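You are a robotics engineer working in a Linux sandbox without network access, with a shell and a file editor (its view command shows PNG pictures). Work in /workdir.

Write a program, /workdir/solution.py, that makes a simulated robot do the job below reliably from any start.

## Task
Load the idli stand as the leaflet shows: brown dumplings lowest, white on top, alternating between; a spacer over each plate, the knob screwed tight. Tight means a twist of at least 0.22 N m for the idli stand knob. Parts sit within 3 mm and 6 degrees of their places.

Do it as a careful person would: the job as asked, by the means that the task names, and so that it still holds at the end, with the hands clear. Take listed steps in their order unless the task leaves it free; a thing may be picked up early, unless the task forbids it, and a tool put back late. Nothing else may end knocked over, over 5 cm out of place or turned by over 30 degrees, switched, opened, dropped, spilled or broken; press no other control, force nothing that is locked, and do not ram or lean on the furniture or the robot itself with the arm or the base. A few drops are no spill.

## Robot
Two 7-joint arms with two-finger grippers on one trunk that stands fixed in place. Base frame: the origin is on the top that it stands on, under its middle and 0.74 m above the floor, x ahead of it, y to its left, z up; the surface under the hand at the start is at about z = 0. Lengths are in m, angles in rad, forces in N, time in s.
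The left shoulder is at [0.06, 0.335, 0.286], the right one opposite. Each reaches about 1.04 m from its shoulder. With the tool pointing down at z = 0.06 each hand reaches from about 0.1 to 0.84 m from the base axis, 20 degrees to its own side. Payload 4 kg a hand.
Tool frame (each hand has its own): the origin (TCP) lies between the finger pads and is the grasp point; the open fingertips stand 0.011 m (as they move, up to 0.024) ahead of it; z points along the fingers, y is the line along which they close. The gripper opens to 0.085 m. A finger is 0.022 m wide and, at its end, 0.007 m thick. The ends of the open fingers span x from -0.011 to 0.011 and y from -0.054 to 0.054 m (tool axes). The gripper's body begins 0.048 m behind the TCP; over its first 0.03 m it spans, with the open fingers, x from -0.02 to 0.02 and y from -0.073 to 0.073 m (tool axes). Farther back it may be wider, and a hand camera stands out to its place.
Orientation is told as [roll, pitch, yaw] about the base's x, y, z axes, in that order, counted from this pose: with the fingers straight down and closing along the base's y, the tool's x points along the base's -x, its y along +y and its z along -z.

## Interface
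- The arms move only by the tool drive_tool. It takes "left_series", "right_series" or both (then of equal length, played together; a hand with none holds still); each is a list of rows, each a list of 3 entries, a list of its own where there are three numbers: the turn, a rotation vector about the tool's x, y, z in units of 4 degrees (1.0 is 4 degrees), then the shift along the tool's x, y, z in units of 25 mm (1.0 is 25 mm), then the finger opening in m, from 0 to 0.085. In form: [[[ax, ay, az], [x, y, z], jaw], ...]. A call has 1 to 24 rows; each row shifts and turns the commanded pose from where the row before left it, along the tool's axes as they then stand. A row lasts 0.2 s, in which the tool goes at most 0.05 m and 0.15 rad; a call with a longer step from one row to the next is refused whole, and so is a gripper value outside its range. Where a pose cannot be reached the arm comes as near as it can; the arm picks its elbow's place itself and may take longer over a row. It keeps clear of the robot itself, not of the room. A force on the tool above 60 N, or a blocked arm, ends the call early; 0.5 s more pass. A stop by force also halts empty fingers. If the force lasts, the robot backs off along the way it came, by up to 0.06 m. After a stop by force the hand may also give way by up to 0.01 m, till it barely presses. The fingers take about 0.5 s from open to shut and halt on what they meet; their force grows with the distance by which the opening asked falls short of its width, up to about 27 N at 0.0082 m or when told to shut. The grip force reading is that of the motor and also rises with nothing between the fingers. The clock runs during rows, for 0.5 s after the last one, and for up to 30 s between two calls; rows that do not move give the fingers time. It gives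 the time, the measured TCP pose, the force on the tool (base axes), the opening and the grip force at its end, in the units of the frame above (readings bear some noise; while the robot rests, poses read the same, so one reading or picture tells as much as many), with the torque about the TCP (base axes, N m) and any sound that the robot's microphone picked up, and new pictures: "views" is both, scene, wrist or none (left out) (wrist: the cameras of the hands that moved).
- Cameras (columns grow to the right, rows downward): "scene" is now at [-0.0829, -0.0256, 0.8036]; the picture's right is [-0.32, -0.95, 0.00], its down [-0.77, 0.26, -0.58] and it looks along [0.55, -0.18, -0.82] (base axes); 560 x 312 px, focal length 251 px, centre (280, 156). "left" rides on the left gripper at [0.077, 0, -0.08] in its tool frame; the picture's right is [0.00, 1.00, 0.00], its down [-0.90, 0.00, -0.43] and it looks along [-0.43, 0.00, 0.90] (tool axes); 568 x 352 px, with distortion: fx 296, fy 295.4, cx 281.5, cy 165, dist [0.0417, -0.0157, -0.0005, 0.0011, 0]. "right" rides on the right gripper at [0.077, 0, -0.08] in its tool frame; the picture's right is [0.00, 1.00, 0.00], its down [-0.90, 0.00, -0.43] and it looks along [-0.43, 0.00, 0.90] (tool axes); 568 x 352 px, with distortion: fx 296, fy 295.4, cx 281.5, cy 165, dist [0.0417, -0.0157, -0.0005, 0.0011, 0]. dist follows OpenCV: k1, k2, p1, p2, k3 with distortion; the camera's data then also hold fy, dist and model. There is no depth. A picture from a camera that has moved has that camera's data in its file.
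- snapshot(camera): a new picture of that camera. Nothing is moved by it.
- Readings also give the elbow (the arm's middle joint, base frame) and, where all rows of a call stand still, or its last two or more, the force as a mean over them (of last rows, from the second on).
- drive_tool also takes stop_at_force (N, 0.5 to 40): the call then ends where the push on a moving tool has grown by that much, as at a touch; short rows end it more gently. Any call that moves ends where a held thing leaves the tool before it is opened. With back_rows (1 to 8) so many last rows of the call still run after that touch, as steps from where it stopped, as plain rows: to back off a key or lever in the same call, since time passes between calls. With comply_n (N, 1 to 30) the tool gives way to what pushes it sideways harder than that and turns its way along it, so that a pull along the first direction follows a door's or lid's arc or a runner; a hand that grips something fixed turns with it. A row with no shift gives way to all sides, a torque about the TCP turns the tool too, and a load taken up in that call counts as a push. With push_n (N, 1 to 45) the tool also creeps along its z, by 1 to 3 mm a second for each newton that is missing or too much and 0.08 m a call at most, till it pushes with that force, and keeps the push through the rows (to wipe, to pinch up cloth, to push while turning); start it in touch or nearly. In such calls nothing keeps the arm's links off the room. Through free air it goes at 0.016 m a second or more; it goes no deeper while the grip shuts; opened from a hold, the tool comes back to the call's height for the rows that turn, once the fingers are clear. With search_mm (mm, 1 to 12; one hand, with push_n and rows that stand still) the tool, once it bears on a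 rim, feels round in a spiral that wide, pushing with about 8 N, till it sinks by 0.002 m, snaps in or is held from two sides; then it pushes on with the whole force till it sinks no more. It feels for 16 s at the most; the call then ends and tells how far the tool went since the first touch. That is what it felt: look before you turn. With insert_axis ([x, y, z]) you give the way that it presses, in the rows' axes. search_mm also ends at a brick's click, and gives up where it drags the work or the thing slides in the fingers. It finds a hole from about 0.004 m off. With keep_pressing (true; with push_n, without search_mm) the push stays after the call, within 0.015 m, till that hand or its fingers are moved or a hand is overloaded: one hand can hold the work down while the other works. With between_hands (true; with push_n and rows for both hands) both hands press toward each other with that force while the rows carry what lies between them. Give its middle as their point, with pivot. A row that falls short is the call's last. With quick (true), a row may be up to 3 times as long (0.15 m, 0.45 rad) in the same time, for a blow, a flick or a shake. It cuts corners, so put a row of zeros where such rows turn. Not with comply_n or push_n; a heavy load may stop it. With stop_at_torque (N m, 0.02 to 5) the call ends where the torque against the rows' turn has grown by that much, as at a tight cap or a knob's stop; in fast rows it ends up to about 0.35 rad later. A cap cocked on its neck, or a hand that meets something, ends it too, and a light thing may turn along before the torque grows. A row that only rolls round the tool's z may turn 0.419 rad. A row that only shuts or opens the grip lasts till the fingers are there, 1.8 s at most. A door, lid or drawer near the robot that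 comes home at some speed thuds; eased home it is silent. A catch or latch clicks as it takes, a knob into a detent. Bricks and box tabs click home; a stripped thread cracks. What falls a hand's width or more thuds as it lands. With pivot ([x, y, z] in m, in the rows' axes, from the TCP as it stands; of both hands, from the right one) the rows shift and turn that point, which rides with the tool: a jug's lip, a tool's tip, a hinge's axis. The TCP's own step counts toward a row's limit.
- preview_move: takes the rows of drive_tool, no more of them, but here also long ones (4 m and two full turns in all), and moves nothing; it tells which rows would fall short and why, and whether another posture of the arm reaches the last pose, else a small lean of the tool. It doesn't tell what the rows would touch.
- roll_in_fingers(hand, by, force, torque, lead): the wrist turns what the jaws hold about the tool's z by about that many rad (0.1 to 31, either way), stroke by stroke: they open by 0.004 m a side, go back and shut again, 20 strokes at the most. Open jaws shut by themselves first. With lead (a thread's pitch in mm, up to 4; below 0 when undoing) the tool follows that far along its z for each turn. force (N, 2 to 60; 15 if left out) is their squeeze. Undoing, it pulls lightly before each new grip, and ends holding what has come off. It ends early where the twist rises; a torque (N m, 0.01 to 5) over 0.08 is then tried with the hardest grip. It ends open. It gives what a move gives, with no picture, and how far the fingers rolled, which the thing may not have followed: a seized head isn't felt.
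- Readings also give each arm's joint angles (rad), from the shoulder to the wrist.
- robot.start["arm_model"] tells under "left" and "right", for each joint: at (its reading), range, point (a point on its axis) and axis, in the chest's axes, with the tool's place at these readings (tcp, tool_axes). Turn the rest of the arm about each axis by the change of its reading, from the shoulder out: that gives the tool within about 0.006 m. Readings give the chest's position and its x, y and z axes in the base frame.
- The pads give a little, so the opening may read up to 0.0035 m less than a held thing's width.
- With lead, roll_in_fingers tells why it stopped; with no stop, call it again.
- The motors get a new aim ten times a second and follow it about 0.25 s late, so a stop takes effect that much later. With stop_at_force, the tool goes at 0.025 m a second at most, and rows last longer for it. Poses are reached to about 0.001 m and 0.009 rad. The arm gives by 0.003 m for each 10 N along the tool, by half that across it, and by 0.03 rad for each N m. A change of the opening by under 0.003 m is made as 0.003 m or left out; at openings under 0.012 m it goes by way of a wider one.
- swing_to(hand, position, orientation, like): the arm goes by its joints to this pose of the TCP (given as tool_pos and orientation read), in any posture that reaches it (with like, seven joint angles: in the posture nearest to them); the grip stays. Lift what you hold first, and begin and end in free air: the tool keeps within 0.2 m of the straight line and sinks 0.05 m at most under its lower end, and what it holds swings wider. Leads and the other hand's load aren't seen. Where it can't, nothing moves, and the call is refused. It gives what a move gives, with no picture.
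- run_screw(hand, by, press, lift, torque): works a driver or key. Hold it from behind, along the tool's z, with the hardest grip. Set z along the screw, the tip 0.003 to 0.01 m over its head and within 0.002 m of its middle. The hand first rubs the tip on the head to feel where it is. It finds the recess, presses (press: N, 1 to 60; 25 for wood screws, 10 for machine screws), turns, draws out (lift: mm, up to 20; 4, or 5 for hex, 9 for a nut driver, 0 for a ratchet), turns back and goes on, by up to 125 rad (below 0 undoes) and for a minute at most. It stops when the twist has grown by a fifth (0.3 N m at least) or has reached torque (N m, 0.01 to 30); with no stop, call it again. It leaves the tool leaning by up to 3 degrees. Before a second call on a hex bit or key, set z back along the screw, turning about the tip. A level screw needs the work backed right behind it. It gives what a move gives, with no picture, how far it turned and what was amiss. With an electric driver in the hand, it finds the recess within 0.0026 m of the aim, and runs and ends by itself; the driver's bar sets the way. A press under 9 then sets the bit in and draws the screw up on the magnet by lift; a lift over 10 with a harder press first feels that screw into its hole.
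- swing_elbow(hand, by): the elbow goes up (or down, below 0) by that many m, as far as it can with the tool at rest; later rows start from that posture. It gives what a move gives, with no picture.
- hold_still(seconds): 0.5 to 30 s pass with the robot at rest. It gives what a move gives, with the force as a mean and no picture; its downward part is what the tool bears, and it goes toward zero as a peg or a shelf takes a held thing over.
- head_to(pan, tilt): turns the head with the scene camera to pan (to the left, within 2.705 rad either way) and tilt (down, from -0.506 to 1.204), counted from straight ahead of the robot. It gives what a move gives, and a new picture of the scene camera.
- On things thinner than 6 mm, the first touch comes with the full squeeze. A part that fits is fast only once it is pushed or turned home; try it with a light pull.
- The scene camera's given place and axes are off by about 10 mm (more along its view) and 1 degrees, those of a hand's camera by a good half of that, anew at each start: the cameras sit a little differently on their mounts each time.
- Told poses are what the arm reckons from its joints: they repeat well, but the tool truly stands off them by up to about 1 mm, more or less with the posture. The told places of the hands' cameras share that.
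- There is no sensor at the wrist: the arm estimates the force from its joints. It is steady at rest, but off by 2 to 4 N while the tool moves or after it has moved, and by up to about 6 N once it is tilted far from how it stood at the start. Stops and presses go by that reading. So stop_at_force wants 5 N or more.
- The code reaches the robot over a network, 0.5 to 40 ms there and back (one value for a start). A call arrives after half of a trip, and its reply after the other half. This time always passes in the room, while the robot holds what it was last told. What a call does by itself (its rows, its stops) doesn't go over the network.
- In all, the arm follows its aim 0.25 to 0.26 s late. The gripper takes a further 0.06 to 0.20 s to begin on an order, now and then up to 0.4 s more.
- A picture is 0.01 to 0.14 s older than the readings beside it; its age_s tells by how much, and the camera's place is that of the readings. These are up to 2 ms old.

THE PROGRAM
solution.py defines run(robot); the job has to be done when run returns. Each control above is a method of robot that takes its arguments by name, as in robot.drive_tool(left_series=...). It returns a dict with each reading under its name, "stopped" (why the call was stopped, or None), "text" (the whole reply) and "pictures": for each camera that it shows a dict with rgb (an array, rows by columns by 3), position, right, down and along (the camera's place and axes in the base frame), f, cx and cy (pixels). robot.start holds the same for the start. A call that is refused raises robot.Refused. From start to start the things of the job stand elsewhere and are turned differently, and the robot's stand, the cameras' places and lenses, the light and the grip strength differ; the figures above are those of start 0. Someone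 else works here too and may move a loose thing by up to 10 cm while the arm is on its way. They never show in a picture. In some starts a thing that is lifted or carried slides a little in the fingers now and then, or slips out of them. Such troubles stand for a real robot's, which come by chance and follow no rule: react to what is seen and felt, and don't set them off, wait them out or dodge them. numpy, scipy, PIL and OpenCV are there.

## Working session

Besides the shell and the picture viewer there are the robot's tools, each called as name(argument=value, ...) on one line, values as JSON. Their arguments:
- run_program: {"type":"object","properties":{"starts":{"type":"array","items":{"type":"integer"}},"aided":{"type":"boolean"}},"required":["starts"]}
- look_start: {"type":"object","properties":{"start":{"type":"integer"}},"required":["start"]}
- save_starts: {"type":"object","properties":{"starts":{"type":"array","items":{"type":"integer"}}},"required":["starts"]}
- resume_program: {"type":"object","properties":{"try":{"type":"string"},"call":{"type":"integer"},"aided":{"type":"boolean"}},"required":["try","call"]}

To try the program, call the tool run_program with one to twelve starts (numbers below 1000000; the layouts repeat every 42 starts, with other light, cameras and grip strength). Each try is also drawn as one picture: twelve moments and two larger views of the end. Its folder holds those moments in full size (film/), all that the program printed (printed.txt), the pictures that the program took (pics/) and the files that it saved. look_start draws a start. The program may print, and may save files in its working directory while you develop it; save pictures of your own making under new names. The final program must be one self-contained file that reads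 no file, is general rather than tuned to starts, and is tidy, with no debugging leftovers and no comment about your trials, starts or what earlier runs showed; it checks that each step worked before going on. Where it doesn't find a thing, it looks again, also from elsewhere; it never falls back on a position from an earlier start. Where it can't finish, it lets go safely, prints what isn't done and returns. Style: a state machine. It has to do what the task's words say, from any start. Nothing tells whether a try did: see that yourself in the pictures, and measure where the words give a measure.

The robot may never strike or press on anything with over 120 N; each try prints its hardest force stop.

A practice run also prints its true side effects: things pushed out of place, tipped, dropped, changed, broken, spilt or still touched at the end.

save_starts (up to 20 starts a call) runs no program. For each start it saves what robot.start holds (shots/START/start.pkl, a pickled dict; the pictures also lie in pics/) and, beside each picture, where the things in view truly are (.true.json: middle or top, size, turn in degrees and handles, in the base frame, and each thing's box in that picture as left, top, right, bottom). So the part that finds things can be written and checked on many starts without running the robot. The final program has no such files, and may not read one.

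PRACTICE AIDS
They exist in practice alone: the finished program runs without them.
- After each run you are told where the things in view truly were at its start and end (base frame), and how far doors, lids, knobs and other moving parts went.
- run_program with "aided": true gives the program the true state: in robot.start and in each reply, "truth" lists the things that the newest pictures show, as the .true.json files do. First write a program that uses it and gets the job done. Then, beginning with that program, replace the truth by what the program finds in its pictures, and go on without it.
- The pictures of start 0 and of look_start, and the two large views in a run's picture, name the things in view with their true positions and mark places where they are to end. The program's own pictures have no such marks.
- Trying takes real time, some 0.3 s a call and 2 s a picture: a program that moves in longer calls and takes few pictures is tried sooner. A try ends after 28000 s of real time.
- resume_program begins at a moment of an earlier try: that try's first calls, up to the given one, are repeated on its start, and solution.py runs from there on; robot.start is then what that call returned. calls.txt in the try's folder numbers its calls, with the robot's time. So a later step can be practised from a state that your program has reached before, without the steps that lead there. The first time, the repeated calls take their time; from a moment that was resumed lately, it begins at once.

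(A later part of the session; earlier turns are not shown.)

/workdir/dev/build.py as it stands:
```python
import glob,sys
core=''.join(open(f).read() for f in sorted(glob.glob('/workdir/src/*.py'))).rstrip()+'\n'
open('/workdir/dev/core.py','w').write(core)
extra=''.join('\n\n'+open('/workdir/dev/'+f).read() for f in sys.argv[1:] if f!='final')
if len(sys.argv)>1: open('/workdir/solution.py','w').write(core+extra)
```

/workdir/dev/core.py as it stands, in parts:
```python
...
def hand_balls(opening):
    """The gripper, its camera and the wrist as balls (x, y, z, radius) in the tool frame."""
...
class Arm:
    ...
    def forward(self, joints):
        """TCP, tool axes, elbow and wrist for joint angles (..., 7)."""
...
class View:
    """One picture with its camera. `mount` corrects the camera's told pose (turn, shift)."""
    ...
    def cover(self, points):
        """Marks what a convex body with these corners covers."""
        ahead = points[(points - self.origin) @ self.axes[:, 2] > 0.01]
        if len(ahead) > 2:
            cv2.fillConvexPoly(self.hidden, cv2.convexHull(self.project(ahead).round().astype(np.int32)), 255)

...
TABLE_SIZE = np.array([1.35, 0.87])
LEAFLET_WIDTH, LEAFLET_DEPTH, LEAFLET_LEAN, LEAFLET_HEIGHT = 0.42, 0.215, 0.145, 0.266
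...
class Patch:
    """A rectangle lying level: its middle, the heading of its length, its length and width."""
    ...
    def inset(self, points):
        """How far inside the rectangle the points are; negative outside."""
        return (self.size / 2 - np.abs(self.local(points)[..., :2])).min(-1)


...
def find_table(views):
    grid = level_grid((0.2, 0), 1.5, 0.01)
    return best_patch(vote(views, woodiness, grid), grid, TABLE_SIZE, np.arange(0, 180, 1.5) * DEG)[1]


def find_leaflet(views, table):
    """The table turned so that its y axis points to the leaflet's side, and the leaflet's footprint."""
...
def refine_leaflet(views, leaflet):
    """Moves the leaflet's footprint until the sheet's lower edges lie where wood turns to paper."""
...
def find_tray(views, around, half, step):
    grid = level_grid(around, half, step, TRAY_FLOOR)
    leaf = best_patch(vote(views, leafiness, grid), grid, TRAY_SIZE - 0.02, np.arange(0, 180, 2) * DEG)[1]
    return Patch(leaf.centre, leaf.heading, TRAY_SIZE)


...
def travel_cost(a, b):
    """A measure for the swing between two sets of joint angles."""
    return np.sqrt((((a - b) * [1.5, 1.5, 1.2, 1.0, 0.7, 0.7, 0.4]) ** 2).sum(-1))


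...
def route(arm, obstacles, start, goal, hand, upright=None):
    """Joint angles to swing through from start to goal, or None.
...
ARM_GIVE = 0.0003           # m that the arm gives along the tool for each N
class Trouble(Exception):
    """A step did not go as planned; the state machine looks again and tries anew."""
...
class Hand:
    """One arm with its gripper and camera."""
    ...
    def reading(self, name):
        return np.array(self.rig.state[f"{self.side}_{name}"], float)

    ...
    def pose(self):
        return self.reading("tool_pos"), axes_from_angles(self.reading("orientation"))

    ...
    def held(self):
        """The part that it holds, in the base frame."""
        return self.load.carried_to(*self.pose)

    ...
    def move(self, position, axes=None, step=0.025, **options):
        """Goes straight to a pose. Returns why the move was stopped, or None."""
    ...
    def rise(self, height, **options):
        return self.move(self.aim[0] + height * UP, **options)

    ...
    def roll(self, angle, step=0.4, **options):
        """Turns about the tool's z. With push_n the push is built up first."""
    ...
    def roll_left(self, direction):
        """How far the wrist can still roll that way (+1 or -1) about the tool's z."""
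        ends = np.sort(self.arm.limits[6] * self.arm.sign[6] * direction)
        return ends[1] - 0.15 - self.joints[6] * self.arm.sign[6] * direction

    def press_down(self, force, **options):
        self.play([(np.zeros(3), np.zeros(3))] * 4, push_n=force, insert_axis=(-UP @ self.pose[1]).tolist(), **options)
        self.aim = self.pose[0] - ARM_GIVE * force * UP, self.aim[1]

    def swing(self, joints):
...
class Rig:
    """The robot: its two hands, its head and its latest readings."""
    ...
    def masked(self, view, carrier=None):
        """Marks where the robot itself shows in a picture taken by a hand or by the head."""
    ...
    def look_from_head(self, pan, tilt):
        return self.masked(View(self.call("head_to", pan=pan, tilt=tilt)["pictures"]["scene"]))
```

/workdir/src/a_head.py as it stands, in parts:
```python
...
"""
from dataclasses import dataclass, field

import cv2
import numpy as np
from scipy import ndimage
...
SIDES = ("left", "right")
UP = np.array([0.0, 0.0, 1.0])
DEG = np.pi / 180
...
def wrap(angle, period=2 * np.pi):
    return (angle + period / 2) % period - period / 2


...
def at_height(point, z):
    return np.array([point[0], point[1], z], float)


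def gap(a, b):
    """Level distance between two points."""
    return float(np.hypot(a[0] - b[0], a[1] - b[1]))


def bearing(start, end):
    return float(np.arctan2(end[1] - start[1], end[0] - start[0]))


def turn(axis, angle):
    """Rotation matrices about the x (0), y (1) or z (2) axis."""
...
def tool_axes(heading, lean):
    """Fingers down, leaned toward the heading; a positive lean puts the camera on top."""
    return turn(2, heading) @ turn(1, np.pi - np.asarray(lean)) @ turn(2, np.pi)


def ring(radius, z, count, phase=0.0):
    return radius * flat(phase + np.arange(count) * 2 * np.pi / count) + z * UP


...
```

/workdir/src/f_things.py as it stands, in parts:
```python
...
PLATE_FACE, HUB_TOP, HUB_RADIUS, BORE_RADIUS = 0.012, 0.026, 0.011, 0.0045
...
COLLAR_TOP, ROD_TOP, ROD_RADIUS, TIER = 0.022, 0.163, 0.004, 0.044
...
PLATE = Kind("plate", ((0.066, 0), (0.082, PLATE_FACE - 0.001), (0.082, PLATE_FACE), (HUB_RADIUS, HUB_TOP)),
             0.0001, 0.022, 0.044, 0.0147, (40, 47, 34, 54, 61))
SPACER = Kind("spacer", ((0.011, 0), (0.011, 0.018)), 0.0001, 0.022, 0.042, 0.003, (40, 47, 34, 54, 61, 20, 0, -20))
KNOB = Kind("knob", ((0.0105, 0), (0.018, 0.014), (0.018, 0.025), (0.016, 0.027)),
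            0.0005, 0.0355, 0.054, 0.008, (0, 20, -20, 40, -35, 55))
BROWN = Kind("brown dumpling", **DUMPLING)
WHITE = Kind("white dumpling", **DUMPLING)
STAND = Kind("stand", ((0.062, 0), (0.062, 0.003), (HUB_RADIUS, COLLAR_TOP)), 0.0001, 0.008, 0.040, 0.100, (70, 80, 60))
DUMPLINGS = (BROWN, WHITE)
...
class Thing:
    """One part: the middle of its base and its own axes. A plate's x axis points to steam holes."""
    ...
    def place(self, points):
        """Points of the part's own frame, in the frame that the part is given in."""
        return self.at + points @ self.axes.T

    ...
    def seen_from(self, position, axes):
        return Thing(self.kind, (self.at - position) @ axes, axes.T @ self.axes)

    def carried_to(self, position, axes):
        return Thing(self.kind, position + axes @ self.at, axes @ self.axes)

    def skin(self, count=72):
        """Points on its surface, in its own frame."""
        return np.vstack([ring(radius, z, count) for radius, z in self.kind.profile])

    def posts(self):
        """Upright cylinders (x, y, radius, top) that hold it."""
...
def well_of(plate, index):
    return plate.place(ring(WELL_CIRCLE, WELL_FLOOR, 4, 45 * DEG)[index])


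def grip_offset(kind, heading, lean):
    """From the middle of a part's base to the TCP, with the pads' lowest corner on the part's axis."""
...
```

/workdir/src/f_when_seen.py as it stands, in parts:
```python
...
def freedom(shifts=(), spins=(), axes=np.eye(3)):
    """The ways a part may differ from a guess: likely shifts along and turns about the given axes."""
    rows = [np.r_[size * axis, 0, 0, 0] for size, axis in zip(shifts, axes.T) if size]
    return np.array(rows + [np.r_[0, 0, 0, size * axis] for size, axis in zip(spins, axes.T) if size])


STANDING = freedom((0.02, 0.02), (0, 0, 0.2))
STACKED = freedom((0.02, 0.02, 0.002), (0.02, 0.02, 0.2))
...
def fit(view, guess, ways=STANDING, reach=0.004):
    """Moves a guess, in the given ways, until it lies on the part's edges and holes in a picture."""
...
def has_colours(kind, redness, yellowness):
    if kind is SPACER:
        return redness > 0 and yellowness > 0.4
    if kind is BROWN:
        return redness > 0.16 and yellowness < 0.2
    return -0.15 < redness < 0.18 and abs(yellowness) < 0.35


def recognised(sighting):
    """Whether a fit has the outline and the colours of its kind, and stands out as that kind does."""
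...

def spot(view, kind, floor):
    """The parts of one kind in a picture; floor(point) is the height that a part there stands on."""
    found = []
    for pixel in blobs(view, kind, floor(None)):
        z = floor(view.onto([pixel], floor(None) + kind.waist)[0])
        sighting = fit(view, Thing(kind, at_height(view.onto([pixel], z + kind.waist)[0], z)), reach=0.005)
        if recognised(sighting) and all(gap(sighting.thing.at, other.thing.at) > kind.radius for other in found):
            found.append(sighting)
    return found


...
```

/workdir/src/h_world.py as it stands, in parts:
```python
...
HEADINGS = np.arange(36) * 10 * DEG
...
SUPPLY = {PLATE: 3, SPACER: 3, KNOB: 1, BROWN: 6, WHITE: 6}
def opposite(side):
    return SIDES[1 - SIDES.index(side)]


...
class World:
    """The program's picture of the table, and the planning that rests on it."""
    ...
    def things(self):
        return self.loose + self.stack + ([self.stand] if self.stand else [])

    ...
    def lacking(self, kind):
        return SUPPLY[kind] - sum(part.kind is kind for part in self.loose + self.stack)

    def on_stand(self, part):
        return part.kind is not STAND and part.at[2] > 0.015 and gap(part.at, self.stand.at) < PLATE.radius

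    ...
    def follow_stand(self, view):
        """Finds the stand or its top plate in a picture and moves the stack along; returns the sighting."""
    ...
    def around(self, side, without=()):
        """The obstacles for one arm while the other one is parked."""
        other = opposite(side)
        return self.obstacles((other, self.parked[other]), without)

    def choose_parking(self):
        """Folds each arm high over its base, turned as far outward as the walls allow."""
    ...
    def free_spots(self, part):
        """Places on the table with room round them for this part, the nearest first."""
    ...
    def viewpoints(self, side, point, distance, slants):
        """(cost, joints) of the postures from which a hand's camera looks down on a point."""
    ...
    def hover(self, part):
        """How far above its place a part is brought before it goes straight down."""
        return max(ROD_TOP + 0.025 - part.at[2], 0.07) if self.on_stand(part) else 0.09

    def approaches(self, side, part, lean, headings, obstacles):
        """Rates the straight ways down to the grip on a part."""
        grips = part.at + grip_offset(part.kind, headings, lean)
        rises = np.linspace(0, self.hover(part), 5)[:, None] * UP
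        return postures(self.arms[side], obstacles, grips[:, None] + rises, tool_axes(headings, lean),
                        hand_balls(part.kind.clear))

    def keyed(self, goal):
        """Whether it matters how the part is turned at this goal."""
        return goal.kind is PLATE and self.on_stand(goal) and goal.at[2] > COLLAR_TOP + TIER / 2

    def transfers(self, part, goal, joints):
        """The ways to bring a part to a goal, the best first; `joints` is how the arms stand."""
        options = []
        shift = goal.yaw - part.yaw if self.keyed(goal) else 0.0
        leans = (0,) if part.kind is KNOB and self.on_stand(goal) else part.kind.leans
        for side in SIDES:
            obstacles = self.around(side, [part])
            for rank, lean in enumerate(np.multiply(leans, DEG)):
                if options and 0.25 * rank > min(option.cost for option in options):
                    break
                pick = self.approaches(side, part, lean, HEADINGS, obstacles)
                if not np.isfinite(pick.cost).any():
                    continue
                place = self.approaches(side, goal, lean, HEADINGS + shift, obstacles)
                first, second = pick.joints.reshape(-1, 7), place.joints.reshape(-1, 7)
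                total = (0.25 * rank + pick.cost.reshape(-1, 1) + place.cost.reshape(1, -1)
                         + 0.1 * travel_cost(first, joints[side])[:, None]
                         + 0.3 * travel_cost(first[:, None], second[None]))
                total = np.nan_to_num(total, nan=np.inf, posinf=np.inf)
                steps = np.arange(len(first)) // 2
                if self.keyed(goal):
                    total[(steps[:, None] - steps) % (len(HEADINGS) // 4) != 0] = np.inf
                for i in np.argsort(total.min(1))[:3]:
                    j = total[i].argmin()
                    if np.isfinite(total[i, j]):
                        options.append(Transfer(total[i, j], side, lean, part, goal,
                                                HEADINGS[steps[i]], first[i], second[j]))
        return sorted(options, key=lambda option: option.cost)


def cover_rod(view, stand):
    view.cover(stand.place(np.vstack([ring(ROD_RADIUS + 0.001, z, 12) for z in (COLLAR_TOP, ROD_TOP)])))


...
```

```bash
cd /workdir; cat > src/m_job.py <<'E'

# ---------------------------------------------------------------- the job

@dataclass(frozen=True)
class Step:
    """One part of the leaflet's build."""
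    kind: Kind
    tier: int
    well: int = 0

    def __str__(self):
        return "the knob" if self.kind is KNOB else f"{self.kind.name} of tier {self.tier + 1}"


FILLINGS = ((BROWN,) * 4, (BROWN, WHITE) * 2, (WHITE,) * 4)
RECIPE = [step for tier, filling in enumerate(FILLINGS) for step in (
    Step(PLATE, tier), Step(SPACER, tier), *(Step(kind, tier, well) for well, kind in enumerate(filling)))]
RECIPE.append(Step(KNOB, len(FILLINGS)))

MOST_TRIES, MOST_TROUBLES = 12, 60
PITCH = 0.00125
SEAT_TWIST, PROOF_TWIST = 0.45, 0.33

State = Enum("State", "SURVEY SEARCH CHOOSE CALIBRATE AIM PICK CARRY THREAD SET_DOWN SCREW CHECK "
                      "RECOVER FINISH GIVE_UP END")


class Job:
    """The state machine. Each state is the method of that name, and returns the next state."""

    def __init__(self, robot):
        self.rig = Rig(robot)
        self.world = World({side: hand.arm for side, hand in self.rig.hands.items()})
        self.hand = self.rig.hands["right"]     # the hand at work; the other one is parked
        self.plan = None                        # the transfer under way
        self.done = 0                           # steps of the recipe that are done
        self.tries = 0                          # setbacks at the present step
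        self.troubles = 0
        self.hints = []                         # where missing parts were last known to be
        self.written_off = 0                    # parts that the last search did not find

    def run(self):
        state = State.SURVEY
        while state is not State.END:
            try:
                state = getattr(self, state.name.lower())()
            except Trouble as trouble:
                print(f"{state.name}: {trouble}")
                self.tries += 1
                self.troubles += 1
                if state in (State.FINISH, State.GIVE_UP):
                    state = State.END
                elif self.tries > MOST_TRIES or self.troubles > MOST_TROUBLES:
                    state = State.GIVE_UP
                else:
                    state = State.RECOVER if self.world.tray else State.SURVEY

    # ------------------------------------------------------------ helpers

    def joints(self):
        return {side: hand.joints for side, hand in self.rig.hands.items()}

    def goal(self):
        """Where the present step's part belongs, by the latest look at the stand."""
        step, top = RECIPE[self.done], self.world.top()
        seat = at_height(top.at, COLLAR_TOP + TIER * step.tier)
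        if step.kind is PLATE:
            first = self.world.stack[0] if self.world.stack else top
            return Thing(PLATE, seat, turn(2, first.yaw + 45 * DEG * step.tier))
        if step.kind in DUMPLINGS:
            return Thing(step.kind, well_of(top, step.well))
        return Thing(step.kind, seat + HUB_TOP * UP * (step.kind is SPACER))

    def building(self):
        """Whether the transfer under way goes onto the stand, rather than to a spot on the table."""
        return self.world.on_stand(self.plan.goal)

    def follow(self, hand, goal, obstacles):
        if travel_cost(hand.joints, goal) < 0.02:
            return
        upright = hand.pose[1].T @ UP if hand.load else None
        stops = route(hand.arm, obstacles, hand.joints, goal, hand.balls(), upright)
        if stops is None:
            raise Trouble(f"no free way for the {hand.side} arm")
        for joints in stops:
            hand.swing(joints)

    def park(self, hand):
        other = self.rig.hands[opposite(hand.side)]
        if travel_cost(hand.joints, self.world.parked[hand.side]) > 0.3:
            self.follow(hand, self.world.parked[hand.side], self.world.obstacles((other.side, other.joints)))

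    def travel(self, side, joints):
        """Makes this the hand at work and takes it to a posture."""
        self.park(self.rig.hands[opposite(side)])
        self.hand = self.rig.hands[side]
        self.follow(self.hand, joints, self.world.around(side))

    def look_at(self, point, distance, sides=SIDES):
        """A picture of a point from above, by the hand that gets one most easily; None if neither does."""
        options = [(cost + 0.3 * travel_cost(joints, self.rig.hands[side].joints) + (side != self.hand.side),
                    side, joints)
                   for side in sides for cost, joints in self.world.viewpoints(side, point, distance, (0, 20, 40))]
        if not options:
            return None
        self.travel(*min(options, key=lambda option: option[0])[1:])
        return self.hand.look()

    def observe(self, view):
        before = list(self.world.loose)
        seen = self.world.observe(view)
        self.hints += [part.at for part in before if part not in self.world.loose]
        return seen

    def missing(self):
        return sum(max(self.world.lacking(kind), 0) for kind in SUPPLY) + (self.world.stand is None)

    # ------------------------------------------------------------ getting to know the table

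    def survey(self):
        """Finds the table, the leaflet and the tray, and gets both arms out of the way."""
        world = self.world
        views = [self.rig.masked(View(self.rig.robot.snapshot(camera="scene")["pictures"]["scene"]))]
        for hand in self.rig.hands.values():
            hand.move(at_height(hand.pose[0], 0.45), step=0.04)
        views += [self.rig.look_from_head(pan, 0.95) for pan in (-0.7, 0.7, 0.0)]
        world.table, world.leaflet = find_leaflet(views, find_table(views))
        world.choose_parking()
        tray = find_tray(views, world.table.centre, 0.7, 0.006)
        view = self.look_at(world.leaflet.world((0, -LEAFLET_DEPTH / 2, 0)), 0.42)
        if view:
            rough, world.leaflet = world.leaflet, refine_leaflet([view], world.leaflet)
            world.table = Patch(world.table.centre + world.leaflet.centre - rough.centre,
                                world.leaflet.heading, TABLE_SIZE)
        view = self.look_at(tray.centre, 0.40)
        if view is None:
            raise Trouble("neither hand can look at the tray")
        world.tray = find_tray([view], tray.centre, 0.24, 0.002)
        self.observe(view)
        return State.SEARCH

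    def search(self):
        """Looks over the table, closer and from elsewhere each round, until no part is missing."""
        world = self.world
        looks = [(at_height(hint, 0), distance) for distance in (0.30, 0.40) for hint in self.hints[-2:]]
        for distance, columns, rows in ((0.40, (0, -0.3, 0.3), (0.08, -0.18)),
                                        (0.32, (-0.12, 0.12, -0.36, 0.36, -0.56, 0.56), (0.14, -0.08, -0.3))):
            looks += [(world.table.world((x, y, 0)), distance) for x in columns for y in rows]
        for point, distance in looks:
            if not self.missing():
                break
            view = self.look_at(point, distance)
            if view:
                self.observe(view)
        self.hints, self.written_off = [], self.missing()
        if world.stand is None or not self.candidates():
            raise Trouble(f"nothing found for {RECIPE[self.done]}" if world.stand else "the stand is not found")
        return State.CHOOSE

    def calibrate(self):
        """Measures how the camera sits on the hand, from several views of one plate."""
        world, side = self.world, self.plan.side
        plates = [part for part in world.loose + [world.top()] if part.kind is PLATE]
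        offers = [(plate, [joints for distance in (0.20, 0.27) for cost, joints in world.viewpoints(
            side, plate.middle, distance, (0, 22, -18)) if cost < 4]) for plate in plates]
        plate, choices = max(offers, key=lambda offer: len(offer[1]))
        if len(choices) < 6:
            raise Trouble(f"the {side} hand has no good view of a plate")
        choices, arm = np.array(choices), world.arms[side]
        positions, axes = arm.forward(choices)[:2]
        traits = np.c_[axes[:, :, 0], 2 * axes[:, :, 2], 6 * positions]
        novelty, views, sightings = np.full(len(choices), 3.0), [], []
        for _ in range(9):
            best = np.argmax(novelty - 0.12 * travel_cost(choices, self.rig.hands[side].joints))
            novelty = np.minimum(novelty, np.linalg.norm(traits - traits[best], axis=1))
            self.travel(side, choices[best])
            view = self.hand.look()
            sighting = fit(view, sightings[0].thing if sightings else plate, STACKED, reach=0.012)
            if not recognised(sighting):
                self.observe(view)
                raise Trouble("the plate to measure the camera by is not where it was")
            if len(sighting.holes) >= 6:
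                views.append(view)
                sightings.append(sighting)
            if len(views) == 6:
                break
        if len(views) < 4:
            raise Trouble("the plate's holes do not show well enough")
        sightings[0].thing = Thing(PLATE, at_height(sightings[0].thing.at, plate.at[2]), turn(2, sightings[0].thing.yaw))
        mount, scatter = calibrate(views, sightings)
        if scatter > 1.2:
            raise Trouble("the pictures of the plate disagree")
        self.hand.mount = mount
        return State.CHOOSE

    # ------------------------------------------------------------ deciding

    def candidates(self):
        """The loose parts that would do for the present step, those nearest to the stand first."""
        parts = [part for part in self.world.loose if part.kind is RECIPE[self.done].kind]
        return sorted(parts, key=lambda part: gap(part.at, self.world.stand.at))

    def workable(self, options):
        """The first of these transfers for whose carrying there is a free way; later ones after setbacks."""
        skip = self.tries // 2 % max(len(options), 1)
        for option in (options[skip:] + options[:skip])[:5]:
            arm, part = self.world.arms[option.side], option.part
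            position, axes = arm.forward(option.pick_joints)[:2]
            load = part.seen_from(position - self.world.hover(part) * UP, axes)
            balls = np.vstack([hand_balls(part.kind.width), load.balls()])
            if route(arm, self.world.around(option.side, [part]), option.pick_joints, option.place_joints,
                     balls, axes.T @ UP):
                return option
        return None

    def staging(self, part, goal):
        """A transfer that puts a part where it can be taken for its goal."""
        world = self.world
        for point in world.free_spots(part)[::3][:25]:
            moved = Thing(part.kind, at_height(point, 0), turn(2, part.yaw))
            world.loose.remove(part)
            onward = world.transfers(moved, goal, world.parked)
            world.loose.append(part)
            plan = onward and onward[0].cost < 4 and self.workable(world.transfers(part, moved, self.joints()))
            if plan:
                return plan
        return None

    def preparation(self):
        """A transfer that is needed before building: the stand into reach, or a small part away from it."""
        world = self.world
        if not world.can_build_at(world.stand.at):
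            spots = world.stand.at + np.vstack([ring(radius, 0, 16) for radius in (0.02, 0.03, 0.04, 0.046)])
            for point in spots:
                plan = world.can_build_at(point, 2.0) and self.workable(
                    world.transfers(world.stand, Thing(STAND, point), self.joints()))
                if plan:
                    return plan
        for part in world.loose:
            if part.kind in (SPACER, KNOB) and not world.stays_in_reach(part):
                seat = Thing(part.kind, at_height(world.stand.at, COLLAR_TOP + TIER * (3 if part.kind is KNOB else 0.6)))
                plan = self.staging(part, seat)
                if plan:
                    return plan
        return None

    def choose(self):
        """Picks the next transfer."""
        if self.done == len(RECIPE):
            return State.FINISH
        if self.missing() > self.written_off or not self.world.stand or not self.candidates():
            return State.SEARCH
        goal, parts = self.goal(), self.candidates()
        plans = chain([self.preparation()] if self.done == 0 else [],
                      (self.workable(self.world.transfers(part, goal, self.joints())) for part in parts),
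                      (self.staging(part, goal) for part in parts))
        self.plan = next(filter(None, plans), None)
        if self.plan is None:
            raise Trouble(f"no way found to place {RECIPE[self.done]}")
        if self.rig.hands[self.plan.side].mount is None:
            return State.CALIBRATE
        return State.AIM if self.plan.goal.kind is PLATE and self.building() else State.PICK

    # ------------------------------------------------------------ one transfer

    def aim(self):
        """Finds the rod from where the plate will be held, as the plate will hide it."""
        self.travel(self.plan.side, self.plan.place_joints)
        view = self.hand.look()
        if self.world.follow_stand(view) is None:
            self.lose_stand()
        return State.PICK if gap(self.world.stand.at, self.plan.goal.at) < 0.012 else State.CHOOSE

    def lose_stand(self):
        """Looks for the stand round its last place."""
        for distance in (0.42, 0.34):
            view = self.look_at(self.world.top().at, distance)
            if view and self.world.follow_stand(view):
                break
        raise Trouble("the stand was not where it had been")

    def pick(self):
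        """Looks at the part from above, takes it and lifts it."""
        world, plan = self.world, self.plan
        part, kind, planned = plan.part, plan.part.kind, plan.part.at.copy()
        self.travel(plan.side, plan.pick_joints)
        hand = self.hand
        view = hand.look()
        sighting = fit(view, part, reach=0.008)
        if recognised(sighting) or world.on_stand(part) and sighting and sighting.support > 0.6:
            part.at, part.axes = sighting.thing.at, sighting.thing.axes
            self.observe(view)
        else:
            self.observe(view)
            if part in world.loose and gap(part.at, planned) < 0.012:
                world.loose.remove(part)
                self.hints.append(planned)
            raise Trouble(f"the {kind.name} is not where it was")
        free = world.approaches(plan.side, part, plan.lean, np.array([plan.pick_heading]), world.around(plan.side, [part]))
        if gap(part.at, planned) > 0.012 or not np.isfinite(free.cost).any():
            raise Trouble(f"the way down to the {kind.name} has to be planned anew")
        grip = part.at + grip_offset(kind, plan.pick_heading, plan.lean)
        hand.opening = kind.clear
        hand.move(grip + world.hover(part) * UP, tool_axes(plan.pick_heading, plan.lean))
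        hand.reach(grip + 0.03 * UP)
        hand.reach(grip, step=0.008, stop_at_force=7)
        self.take_hold(hand, kind)
        hand.load = part.seen_from(*hand.pose)
        hand.load.at[1] = 0
        if part in world.loose:
            world.loose.remove(part)
        hand.rise(world.hover(part) if kind is not STAND else 0.01, step=0.015)
        return State.CARRY

    @staticmethod
    def take_hold(hand, kind):
        """Shuts the fingers on a rigid part; closes in on a dumpling by steps that cannot crush it."""
        if kind in DUMPLINGS:
            for opening in (0.039, 0.036, 0.033):
                hand.grip(opening)
            if hand.reading("grasp_force") < 0.8:
                hand.grip(0.036)
                hand.grip(0.032)
        else:
            hand.grip(0.0)
            if abs(hand.width - kind.width) > 0.004:
                raise Trouble(f"the fingers did not shut on the {kind.name}")

    def check_load(self, view):
        """Measures how the part sits in the fingers; False if it is not seen there."""
        hand, kind = self.hand, self.hand.load.kind
        if kind not in DUMPLINGS and abs(hand.width - kind.width) > 0.004:
            return False
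        along = turn(2, bearing((0, 0), hand.pose[1][:, 1]))
        ways = (freedom((0.0005, 0.003, 0.003), (0.05, 0.02, 0.02), along) if kind is PLATE
                else freedom((0.0005, 0.001 if kind in DUMPLINGS else 0.002, 0.002), (), along))
        for reach in (0.003, 0.008):
            sighting = fit(view, hand.held, ways, reach)
            if in_fingers(sighting):
                hand.load = sighting.thing.seen_from(*hand.pose)
                return True
        return False

    def carry(self):
        """Brings the part over its place, and looks at both."""
        world, hand, kind = self.world, self.hand, self.hand.load.kind
        if kind is STAND:
            return State.SET_DOWN
        self.travel(hand.side, self.plan.place_joints)
        if kind is KNOB and self.building():
            hand.roll(-hand.roll_left(-1))
        view = hand.look()
        if not self.check_load(view):
            raise Trouble(f"the {kind.name} does not sit in the fingers as it did")
        if not self.building():
            return State.SET_DOWN
        if kind is not PLATE:
            view.cover(hand.held.place(1.1 * hand.held.skin(24)))
            if world.follow_stand(view) is None or gap(self.goal().at, self.plan.goal.at) > 0.015:
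                raise Trouble("the stand is not where it was")
        return State.SCREW if kind is KNOB else State.SET_DOWN if kind in DUMPLINGS else State.THREAD

    def present(self, goal, z, **options):
        """Holds the part level over a goal, with its base at height z."""
        hand, part = self.hand, self.hand.held
        axes = Rotation.align_vectors([UP], [part.axes[:, 2]])[0].as_matrix() @ hand.pose[1]
        if self.world.keyed(goal):
            axes = turn(2, wrap(goal.yaw - hand.load.carried_to(np.zeros(3), axes).yaw, 90 * DEG)) @ axes
        hand.reach(at_height(goal.at, z), axes, hand.load.at, **options)

    def let_go(self, opening):
        """Opens the fingers and goes straight up from the part."""
        hand, part = self.hand, self.hand.held
        hand.load = None
        hand.grip(opening)
        hand.rise(self.world.hover(part))
        hand.grip(0.085)

    def thread(self):
        """Lowers a plate or a spacer down the rod until it rests."""
        hand, goal = self.hand, self.goal()
        self.present(goal, ROD_TOP + 0.012)
        self.present(goal, ROD_TOP + 0.006, within=0.0004)
        for _ in range(5):
            hand.rise(goal.at[2] - 0.003 - hand.held.at[2], step=0.006, stop_at_force=6)
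            stuck_at = hand.held.at[2]
            if stuck_at < goal.at[2] + 0.004:
                break
            hand.press_down(10)
            if hand.held.at[2] > stuck_at - 0.002:
                if stuck_at < goal.at[2] + 0.009:
                    hand.rise(10 * ARM_GIVE)
                    break
                hand.press_down(8, search_mm=4)
            hand.rise(8 * ARM_GIVE)
        else:
            raise Trouble(f"the {goal.kind.name} does not go down the rod")
        self.let_go(goal.kind.clear)
        return State.CHECK

    def set_down(self):
        """Puts a dumpling into its well, or any part on the table."""
        hand, goal = self.hand, self.goal() if self.building() else self.plan.goal
        if goal.kind is not STAND:
            self.present(goal, max(hand.held.at[2] - 0.02, goal.at[2] + 0.015))
        self.present(goal, goal.at[2] + 0.012)
        if goal.kind in DUMPLINGS:
            self.present(goal, goal.at[2] + 0.002, step=0.005, within=0.0005)
        else:
            hand.rise(-0.016, step=0.004, stop_at_force=5)
        self.let_go(0.044 if goal.kind in DUMPLINGS else goal.kind.clear)
        if self.building():
            return State.CHECK
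        if goal.kind is STAND:
            self.world.stand.at = goal.at
        else:
            self.world.loose.append(goal)
        self.observe(hand.look())
        return State.CHOOSE

    def screw(self):
        """Starts the knob on its thread, runs it down stroke by stroke and proves it tight."""
        hand, goal = self.hand, self.goal()
        self.present(goal, ROD_TOP + 0.006, within=0.0004)
        hand.rise(-0.014, step=0.003, stop_at_force=6)
        hand.press_down(6)
        start, turned = hand.pose[0][2], hand.roll_left(1)
        hand.roll(turned, step=0.3, push_n=6)
        if start - hand.pose[0][2] < 0.5 * PITCH * turned / (2 * np.pi):
            raise Trouble("the knob did not catch the thread")
        hand.load, seat = None, at_height(hand.pose[0], goal.at[2] + 0.004) + grip_offset(KNOB, 0.0, 0.0)

        def regrip(back):
            hand.move(hand.pose[0])
            hand.grip(KNOB.clear)
            if back:
                hand.roll(-hand.roll_left(-1))
            hand.reach(seat, tool_axes(bearing((0, 0), hand.pose[1][:, 0]), 0.0))
            self.take_hold(hand, KNOB)

        for _ in range(11):
            regrip(back=True)
            stroke = hand.roll_left(1)
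            if hand.roll(stroke, step=0.3, push_n=10 if turned < 25 else 20, stop_at_torque=SEAT_TWIST):
                regrip(back=hand.roll_left(1) < 1.2)
                if hand.roll(min(hand.roll_left(1), 1.8), step=0.09, push_n=20, stop_at_torque=PROOF_TWIST):
                    break
            turned += stroke
        else:
            raise Trouble("the knob does not get tight")
        hand.move(hand.pose[0])
        hand.grip(KNOB.clear)
        hand.rise(0.07)
        hand.grip(0.085)
        return State.CHECK

    def check(self):
        """Looks whether the present step's part sits in its place."""
        world, view, kind = self.world, self.hand.look(), RECIPE[self.done].kind
        if kind is not PLATE and world.follow_stand(view) is None:
            self.lose_stand()
        goal = self.goal()
        if kind in DUMPLINGS:
            cover_rod(view, world.stand)
        sighting = fit(view, goal, STANDING if kind in DUMPLINGS else STACKED, 0.006)
        if not in_place(sighting, goal):
            raise Trouble(f"{RECIPE[self.done]} is not seen in its place")
        part = sighting.thing
        if kind in DUMPLINGS and gap(part.at, goal.at) > 0.0022 or world.keyed(goal) and (
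                abs(wrap(part.yaw - goal.yaw, 90 * DEG)) > 3 * DEG):
            world.loose.append(Thing(kind, at_height(part.at, goal.at[2]), turn(2, part.yaw)))
            raise Trouble(f"{RECIPE[self.done]} has to be set right")
        world.stack.append(Thing(kind, goal.at, turn(2, part.yaw)))
        self.done, self.tries = self.done + 1, 0
        self.observe(view)
        return State.CHOOSE

    # ------------------------------------------------------------ when it goes otherwise

    def recover(self):
        """Gets the hand clear, and finds out whether it still has its part."""
        hand = self.hand
        hand.aim = hand.pose
        if hand.load:
            self.hints.append(hand.held.at)
            if not self.check_load(hand.look()):
                hand.load = None
        if not hand.load:
            hand.grip(max(hand.opening, hand.width + 0.012) if hand.width < 0.07 else 0.085)
        near = self.world.stand and gap(hand.pose[0], self.world.stand.at) < 0.15
        hand.rise(max((ROD_TOP + 0.07 if near else 0.12) - hand.pose[0][2], 0.005), step=0.015)
        if hand.load:
            return State.CARRY
        hand.grip(0.085)
        return State.CHOOSE

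    def finish(self):
        self.park(self.hand)
        print("The idli stand is loaded and its knob is tight.")
        return State.END

    def give_up(self):
        """Sets down what is in the hand, gets clear and tells what is left."""
        print("Not done:", ", ".join(map(str, RECIPE[self.done:])))
        hand = self.hand
        hand.aim = hand.pose
        if hand.load:
            hand.rise(-hand.held.at[2], step=0.006, stop_at_force=5)
            hand.load = None
        hand.grip(min(hand.width + 0.02, 0.085))
        hand.move(at_height(hand.pose[0], max(hand.pose[0][2], ROD_TOP + 0.09)))
        return State.END


def run(robot):
    Job(robot).run()
E
python3 - <<'E'
p='/workdir/src/a_head.py'; s=open(p).read()
s=s.replace('from dataclasses import dataclass, field\n','from dataclasses import dataclass, field\nfrom enum import Enum\nfrom itertools import chain\n'); open(p,'w').write(s)
p='/workdir/src/f_when_seen.py'; s=open(p).read()
s=s.replace('''def spot(view, kind, floor):''','''def in_fingers(sighting):
    """Whether a fit shows the part that should be between the fingers."""
    if sighting is None or sighting.thing.kind is PLATE:
        return sighting is not None and len(sighting.holes) >= 3 and sighting.support > 0.6
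    return sighting.support > 0.65 and has_colours(
        sighting.thing.kind, sighting.inside["redness"], sighting.inside["yellowness"])


def in_place(sighting, goal):
    """Whether a fit shows the part at or near its goal on the stand, where steel is all round it."""
    if sighting is None or abs(sighting.thing.at[2] - goal.at[2]) > 0.005:
        return False
    if goal.kind is PLATE:
        return recognised(sighting) and len(sighting.holes) >= 4
    return sighting.support > 0.65 and has_colours(goal.kind, sighting.inside["redness"], sighting.inside["yellowness"])


def spot(view, kind, floor):''')
open(p,'w').write(s)
p='/workdir/src/f_things.py'; s=open(p).read()
s=s.replace('0.0001, 0.008, 0.040, 0.100, (70, 80, 60))','0.0001, 0.008, 0.040, 0.130, (47, 54, 61))'); open(p,'w').write(s)
p='/workdir/src/h_world.py'; s=open(p).read()
s=s.replace('''    def transfers(self, part, goal, joints):''','''    def can_build_at(self, point, ease=4.0):
        """Whether a hand could stand plumb over a stand at this point, to screw the knob on."""
        knob = Thing(KNOB, at_height(point, ROD_TOP))
        free = all(gap(point, part.at) > STAND.radius + part.kind.radius + 0.004 for part in self.loose)
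        return (free and self.tray.inset(point) < -STAND.radius - 0.006 or gap(point, self.stand.at) < 0.001) and min(
            self.approaches(side, knob, 0.0, HEADINGS[::3], self.around(side, [self.stand])).cost.min()
            for side in SIDES) < ease

    def stays_in_reach(self, part):
        """Whether a part could still be taken with all plates on the stand."""
        if gap(part.at, self.stand.at) > 0.17:
            return True
        for side in SIDES:
            obstacles = self.around(side, [part])
            obstacles.posts.append((*self.stand.at[:2], PLATE.radius, ROD_TOP - 0.015))
            for lean in np.multiply(part.kind.leans[:1 if part.kind is KNOB else 4], DEG):
                if self.approaches(side, part, lean, HEADINGS, obstacles).cost.min() < 3:
                    return True
        return False

    def transfers(self, part, goal, joints):''')
open(p,'w').write(s)
E
cat > dev/w.py <<'E'
import pickle as _pk, time as _tm, traceback as _tb
_KINDS={'idli stand foot':STAND,'idli plate':PLATE,'brass spacer':SPACER,'ragi dumpling':BROWN,'rice dumpling':WHITE}
def _thing(t):
    k=_KINDS[t['name']]; th=Thing(k,at_height(t['centre'],0 if k is STAND else t['centre'][2]-k.height/2),turn(2,np.radians(t['yaw']))); th.raw=t; return th
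def run(robot):
    np.set_printoptions(precision=1,suppress=True,linewidth=200)
    log=open('log.txt','w',buffering=1); looks=[]; G={'truth':[],'state':'','calls':0}; t0=_tm.time()
    def L(*a): print(*a,file=log)
    def mm(v): return (np.asarray(v)*1e3).round(1)
    def err(th):
        c=[t for t in G['truth'] if t.kind is th.kind]
        if not c: return 'n/a'
        t=min(c,key=lambda t:np.linalg.norm(t.at-th.at))
        return f"{mm(th.at-t.at)}"+(f" yaw{wrap(th.yaw-t.yaw,np.pi/2)/DEG:.1f}" if th.kind is PLATE else '')+f" tilt{th.tilt/DEG:.0f}/{t.raw['tilt']}"
    class R:
        Refused=robot.Refused; start=robot.start
        def __getattr__(s,name):
            def f(**kw):
                r=getattr(robot,name)(**kw); G['calls']+=1
                if r.get('truth') is not None: G['truth']=[_thing(t) for t in r['truth'] if t['name'] in _KINDS]; G['raw']=r['truth']
                x=[l[:100] for l in r.get('text','').split('\n') if 'heard' in l or 'went since' in l]
                if r.get('stopped') or x:
                    h=job.hand; L('     *',G['calls'],name,(r.get('stopped') or '')[:75],x or '',mm(r[h.side+'_tool_pos']),'F',r[h.side+'_ft_force'],'Tz',r[h.side+'_wrist_torque'][2],'w',r[h.side+'_width'],r[h.side+'_grasp_force'])
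                return r
            return f
    job=Job(R()); W=job.world
    _look=Hand.look
    def look(h):
        v=_look(h); looks.append(dict(pic=v.picture,pose=h.pose,width=h.width,side=h.side,mount=h.mount,truth=G.get('raw'),state=G['state'],done=job.done,hidden=cv2.imencode('.png',v.hidden)[1],
            load=h.load and (h.load.kind.name,h.load.at.copy(),h.load.axes.copy()),things=[(t.kind.name,t.at.copy(),t.axes.copy(),t in W.stack) for t in W.things()]))
        looks[-1]['pic']=dict(v.picture,rgb=cv2.imencode('.png',v.rgb)[1]); return v
    Hand.look=look
    _cl=Job.check_load
    def cl(s,v):
        a=s.hand.held; ok=_cl(s,v); L('   load',len(looks)-1,ok,'before',err(a),'after',err(s.hand.held),'w',s.hand.width,s.hand.reading('grasp_force')); return ok
    Job.check_load=cl
    _cal=globals()['calibrate']
    def cal(v,s):
        m,sc=_cal(v,s); L('   mount',(m[:3]/DEG).round(2).tolist(),mm(m[3:]),'scatter %.2f'%sc,[len(x.holes) for x in s]); return m,sc
    globals()['calibrate']=cal
    _th=Job.take_hold
    def th(h,k):
        if job.plan and G['state']=='pick': L('   part err',err(job.plan.part))
        _th(h,k); L('   hold',h.width,h.reading('grasp_force'))
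    Job.take_hold=staticmethod(th)
    def wrapstate(name):
        f=getattr(job,name)
        def g():
            G['state']=name; n=len(looks); c=G['calls']
            try: r=f()
            except Trouble as e: L(f'{name} [{c}] looks {n}-{len(looks)-1} TROUBLE {e}'); raise
            p=job.plan; x=''
            if name=='choose' and p: x=f'#{job.done} {p.part.kind.name} {p.side} lean {p.lean/DEG:.0f} cost {p.cost:.1f} from {mm(p.part.at)} to {mm(p.goal.at)} -> {r.name}'
            if name in('aim','carry') and W.stand: x='top err '+err(W.top())
            if name=='check':
                t=W.stack[-1]; x='goal-truth '+err(t)+' top '+err(W.top())
            if name=='survey': x=f'table {mm(W.table.centre)} {W.table.heading/DEG:.0f} leaflet {mm(W.leaflet.centre)} tray {mm(W.tray.centre)} {W.tray.heading/DEG:.0f}'
            if name=='search': x=f'lacking {[W.lacking(k) for k in SUPPLY]}'
            if x or name not in('pick','set_down'): L(f'{name} [{c}] looks {n}-{len(looks)-1} t{job.rig.state["t"]:.0f} r{_tm.time()-t0:.0f}',x)
            return r
        setattr(job,name,g)
    for st in State:
        if st is not State.END: wrapstate(st.name.lower())
    try: job.run()
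    except Exception: print(_tb.format_exc()[-900:]); L(_tb.format_exc())
    finally: _pk.dump(looks,open('looks.pkl','wb'))
    print('done',job.done,'troubles',job.troubles,'real',round(_tm.time()-t0))
E
python3 dev/build.py w.py; python3 -c "import solution"
```

```text
(no output)
```

run_program(starts=[4], aided=true)

```text
start 4: the program ran to its end; ended at 545 s after 276 calls; force stops 0; side effects: none; picture: runs/024_start4/film.png
truly, at the start (base frame, m): idli stand foot middle [0.51, 0.181, 0.081], turned -88.0 degrees; idli plate middle [0.787, 0.114, 0.013], turned -48.0 degrees; brass spacer middle [0.505, -0.085, 0.009], turned -104.0 degrees; ragi dumpling middle [0.37, -0.027, 0.021], turned -169.0 degrees; ragi dumpling middle [0.316, -0.107, 0.021], turned -132.0 degrees; ragi dumpling middle [0.262, -0.186, 0.021], turned -95.0 degrees; ragi dumpling middle [0.17, -0.065, 0.021], turned -58.0 degrees; idli plate middle [0.66, -0.135, 0.013], turned -153.0 degrees; brass spacer middle [0.319, 0.109, 0.009], turned -108.0 degrees; ragi dumpling middle [0.396, -0.16, 0.021], turned -21.0 degrees; rice dumpling middle [0.303, -0.04, 0.021], turned 16.0 degrees; ragi dumpling middle [0.25, -0.119, 0.021], turned 53.0 degrees; rice dumpling middle [0.196, -0.199, 0.021], turned 90.0 degrees; idli plate middle [0.902, -0.175, 0.013], turned -4.0 degrees; brass spacer middle [0.418, 0.073, 0.009], turned 87.0 degrees; rice dumpling middle [0.383, -0.094, 0.021], turned 127.0 degrees
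truly, at the end (base frame, m): idli stand foot middle [0.518, 0.175, 0.081], turned -88.0 degrees; idli plate middle [0.518, 0.175, 0.035], turned 11.0 degrees; ragi dumpling middle [0.37, -0.027, 0.021], turned -169.0 degrees; ragi dumpling middle [0.316, -0.107, 0.021], turned -132.0 degrees; ragi dumpling middle [0.262, -0.186, 0.021], turned -95.0 degrees; ragi dumpling middle [0.17, -0.065, 0.021], turned -58.0 degrees; idli plate middle [0.66, -0.135, 0.013], turned -153.0 degrees; brass spacer middle [0.319, 0.109, 0.009], turned -108.0 degrees; ragi dumpling middle [0.396, -0.16, 0.021], turned -21.0 degrees; rice dumpling middle [0.303, -0.04, 0.021], turned 16.0 degrees; ragi dumpling middle [0.25, -0.119, 0.021], turned 53.0 degrees; rice dumpling middle [0.196, -0.199, 0.021], turned 90.0 degrees; idli plate middle [0.902, -0.175, 0.013], turned -4.0 degrees; brass spacer middle [0.418, 0.073, 0.009], turned 87.0 degrees; rice dumpling middle [0.383, -0.094, 0.021], turned 127.0 degrees; rice dumpling middle [0.329, -0.173, 0.021], turned 164.0 degrees
CHECK: plate of tier 1 is not seen in its place
AIM: the stand was not where it had been
AIM: the stand was not where it had been
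AIM: the stand was not where it had been
AIM: the stand was not where it had been
AIM: the stand was not where it had been
AIM: the stand was not where it had been
AIM: the stand was not where it had been
AIM: the stand was not where it had been
AIM: the stand was not where it had been
AIM: the stand was not where it had been
AIM: the stand was not where it had been
AIM: the stand was not where it had been
Not done: plate of tier 1, spacer of tier 1, brown dumpling of tier 1, brown dumpling of tier 1, brown dumpling of tier 1, brown dumpling of tier 1, plate of tier 2, spacer of tier 2, brown dumpling of tier 2, white dumpling of tier 2, brown dumpling of tier 2, white dumpling of tier 2, plate of tier 3, spacer of tier 3, white dumpling of tier 3, white dumpling of tier 3, white dumpling of tier 3, white dumpling of tier 3, the knob
done 0 troubles 13 real 324
```

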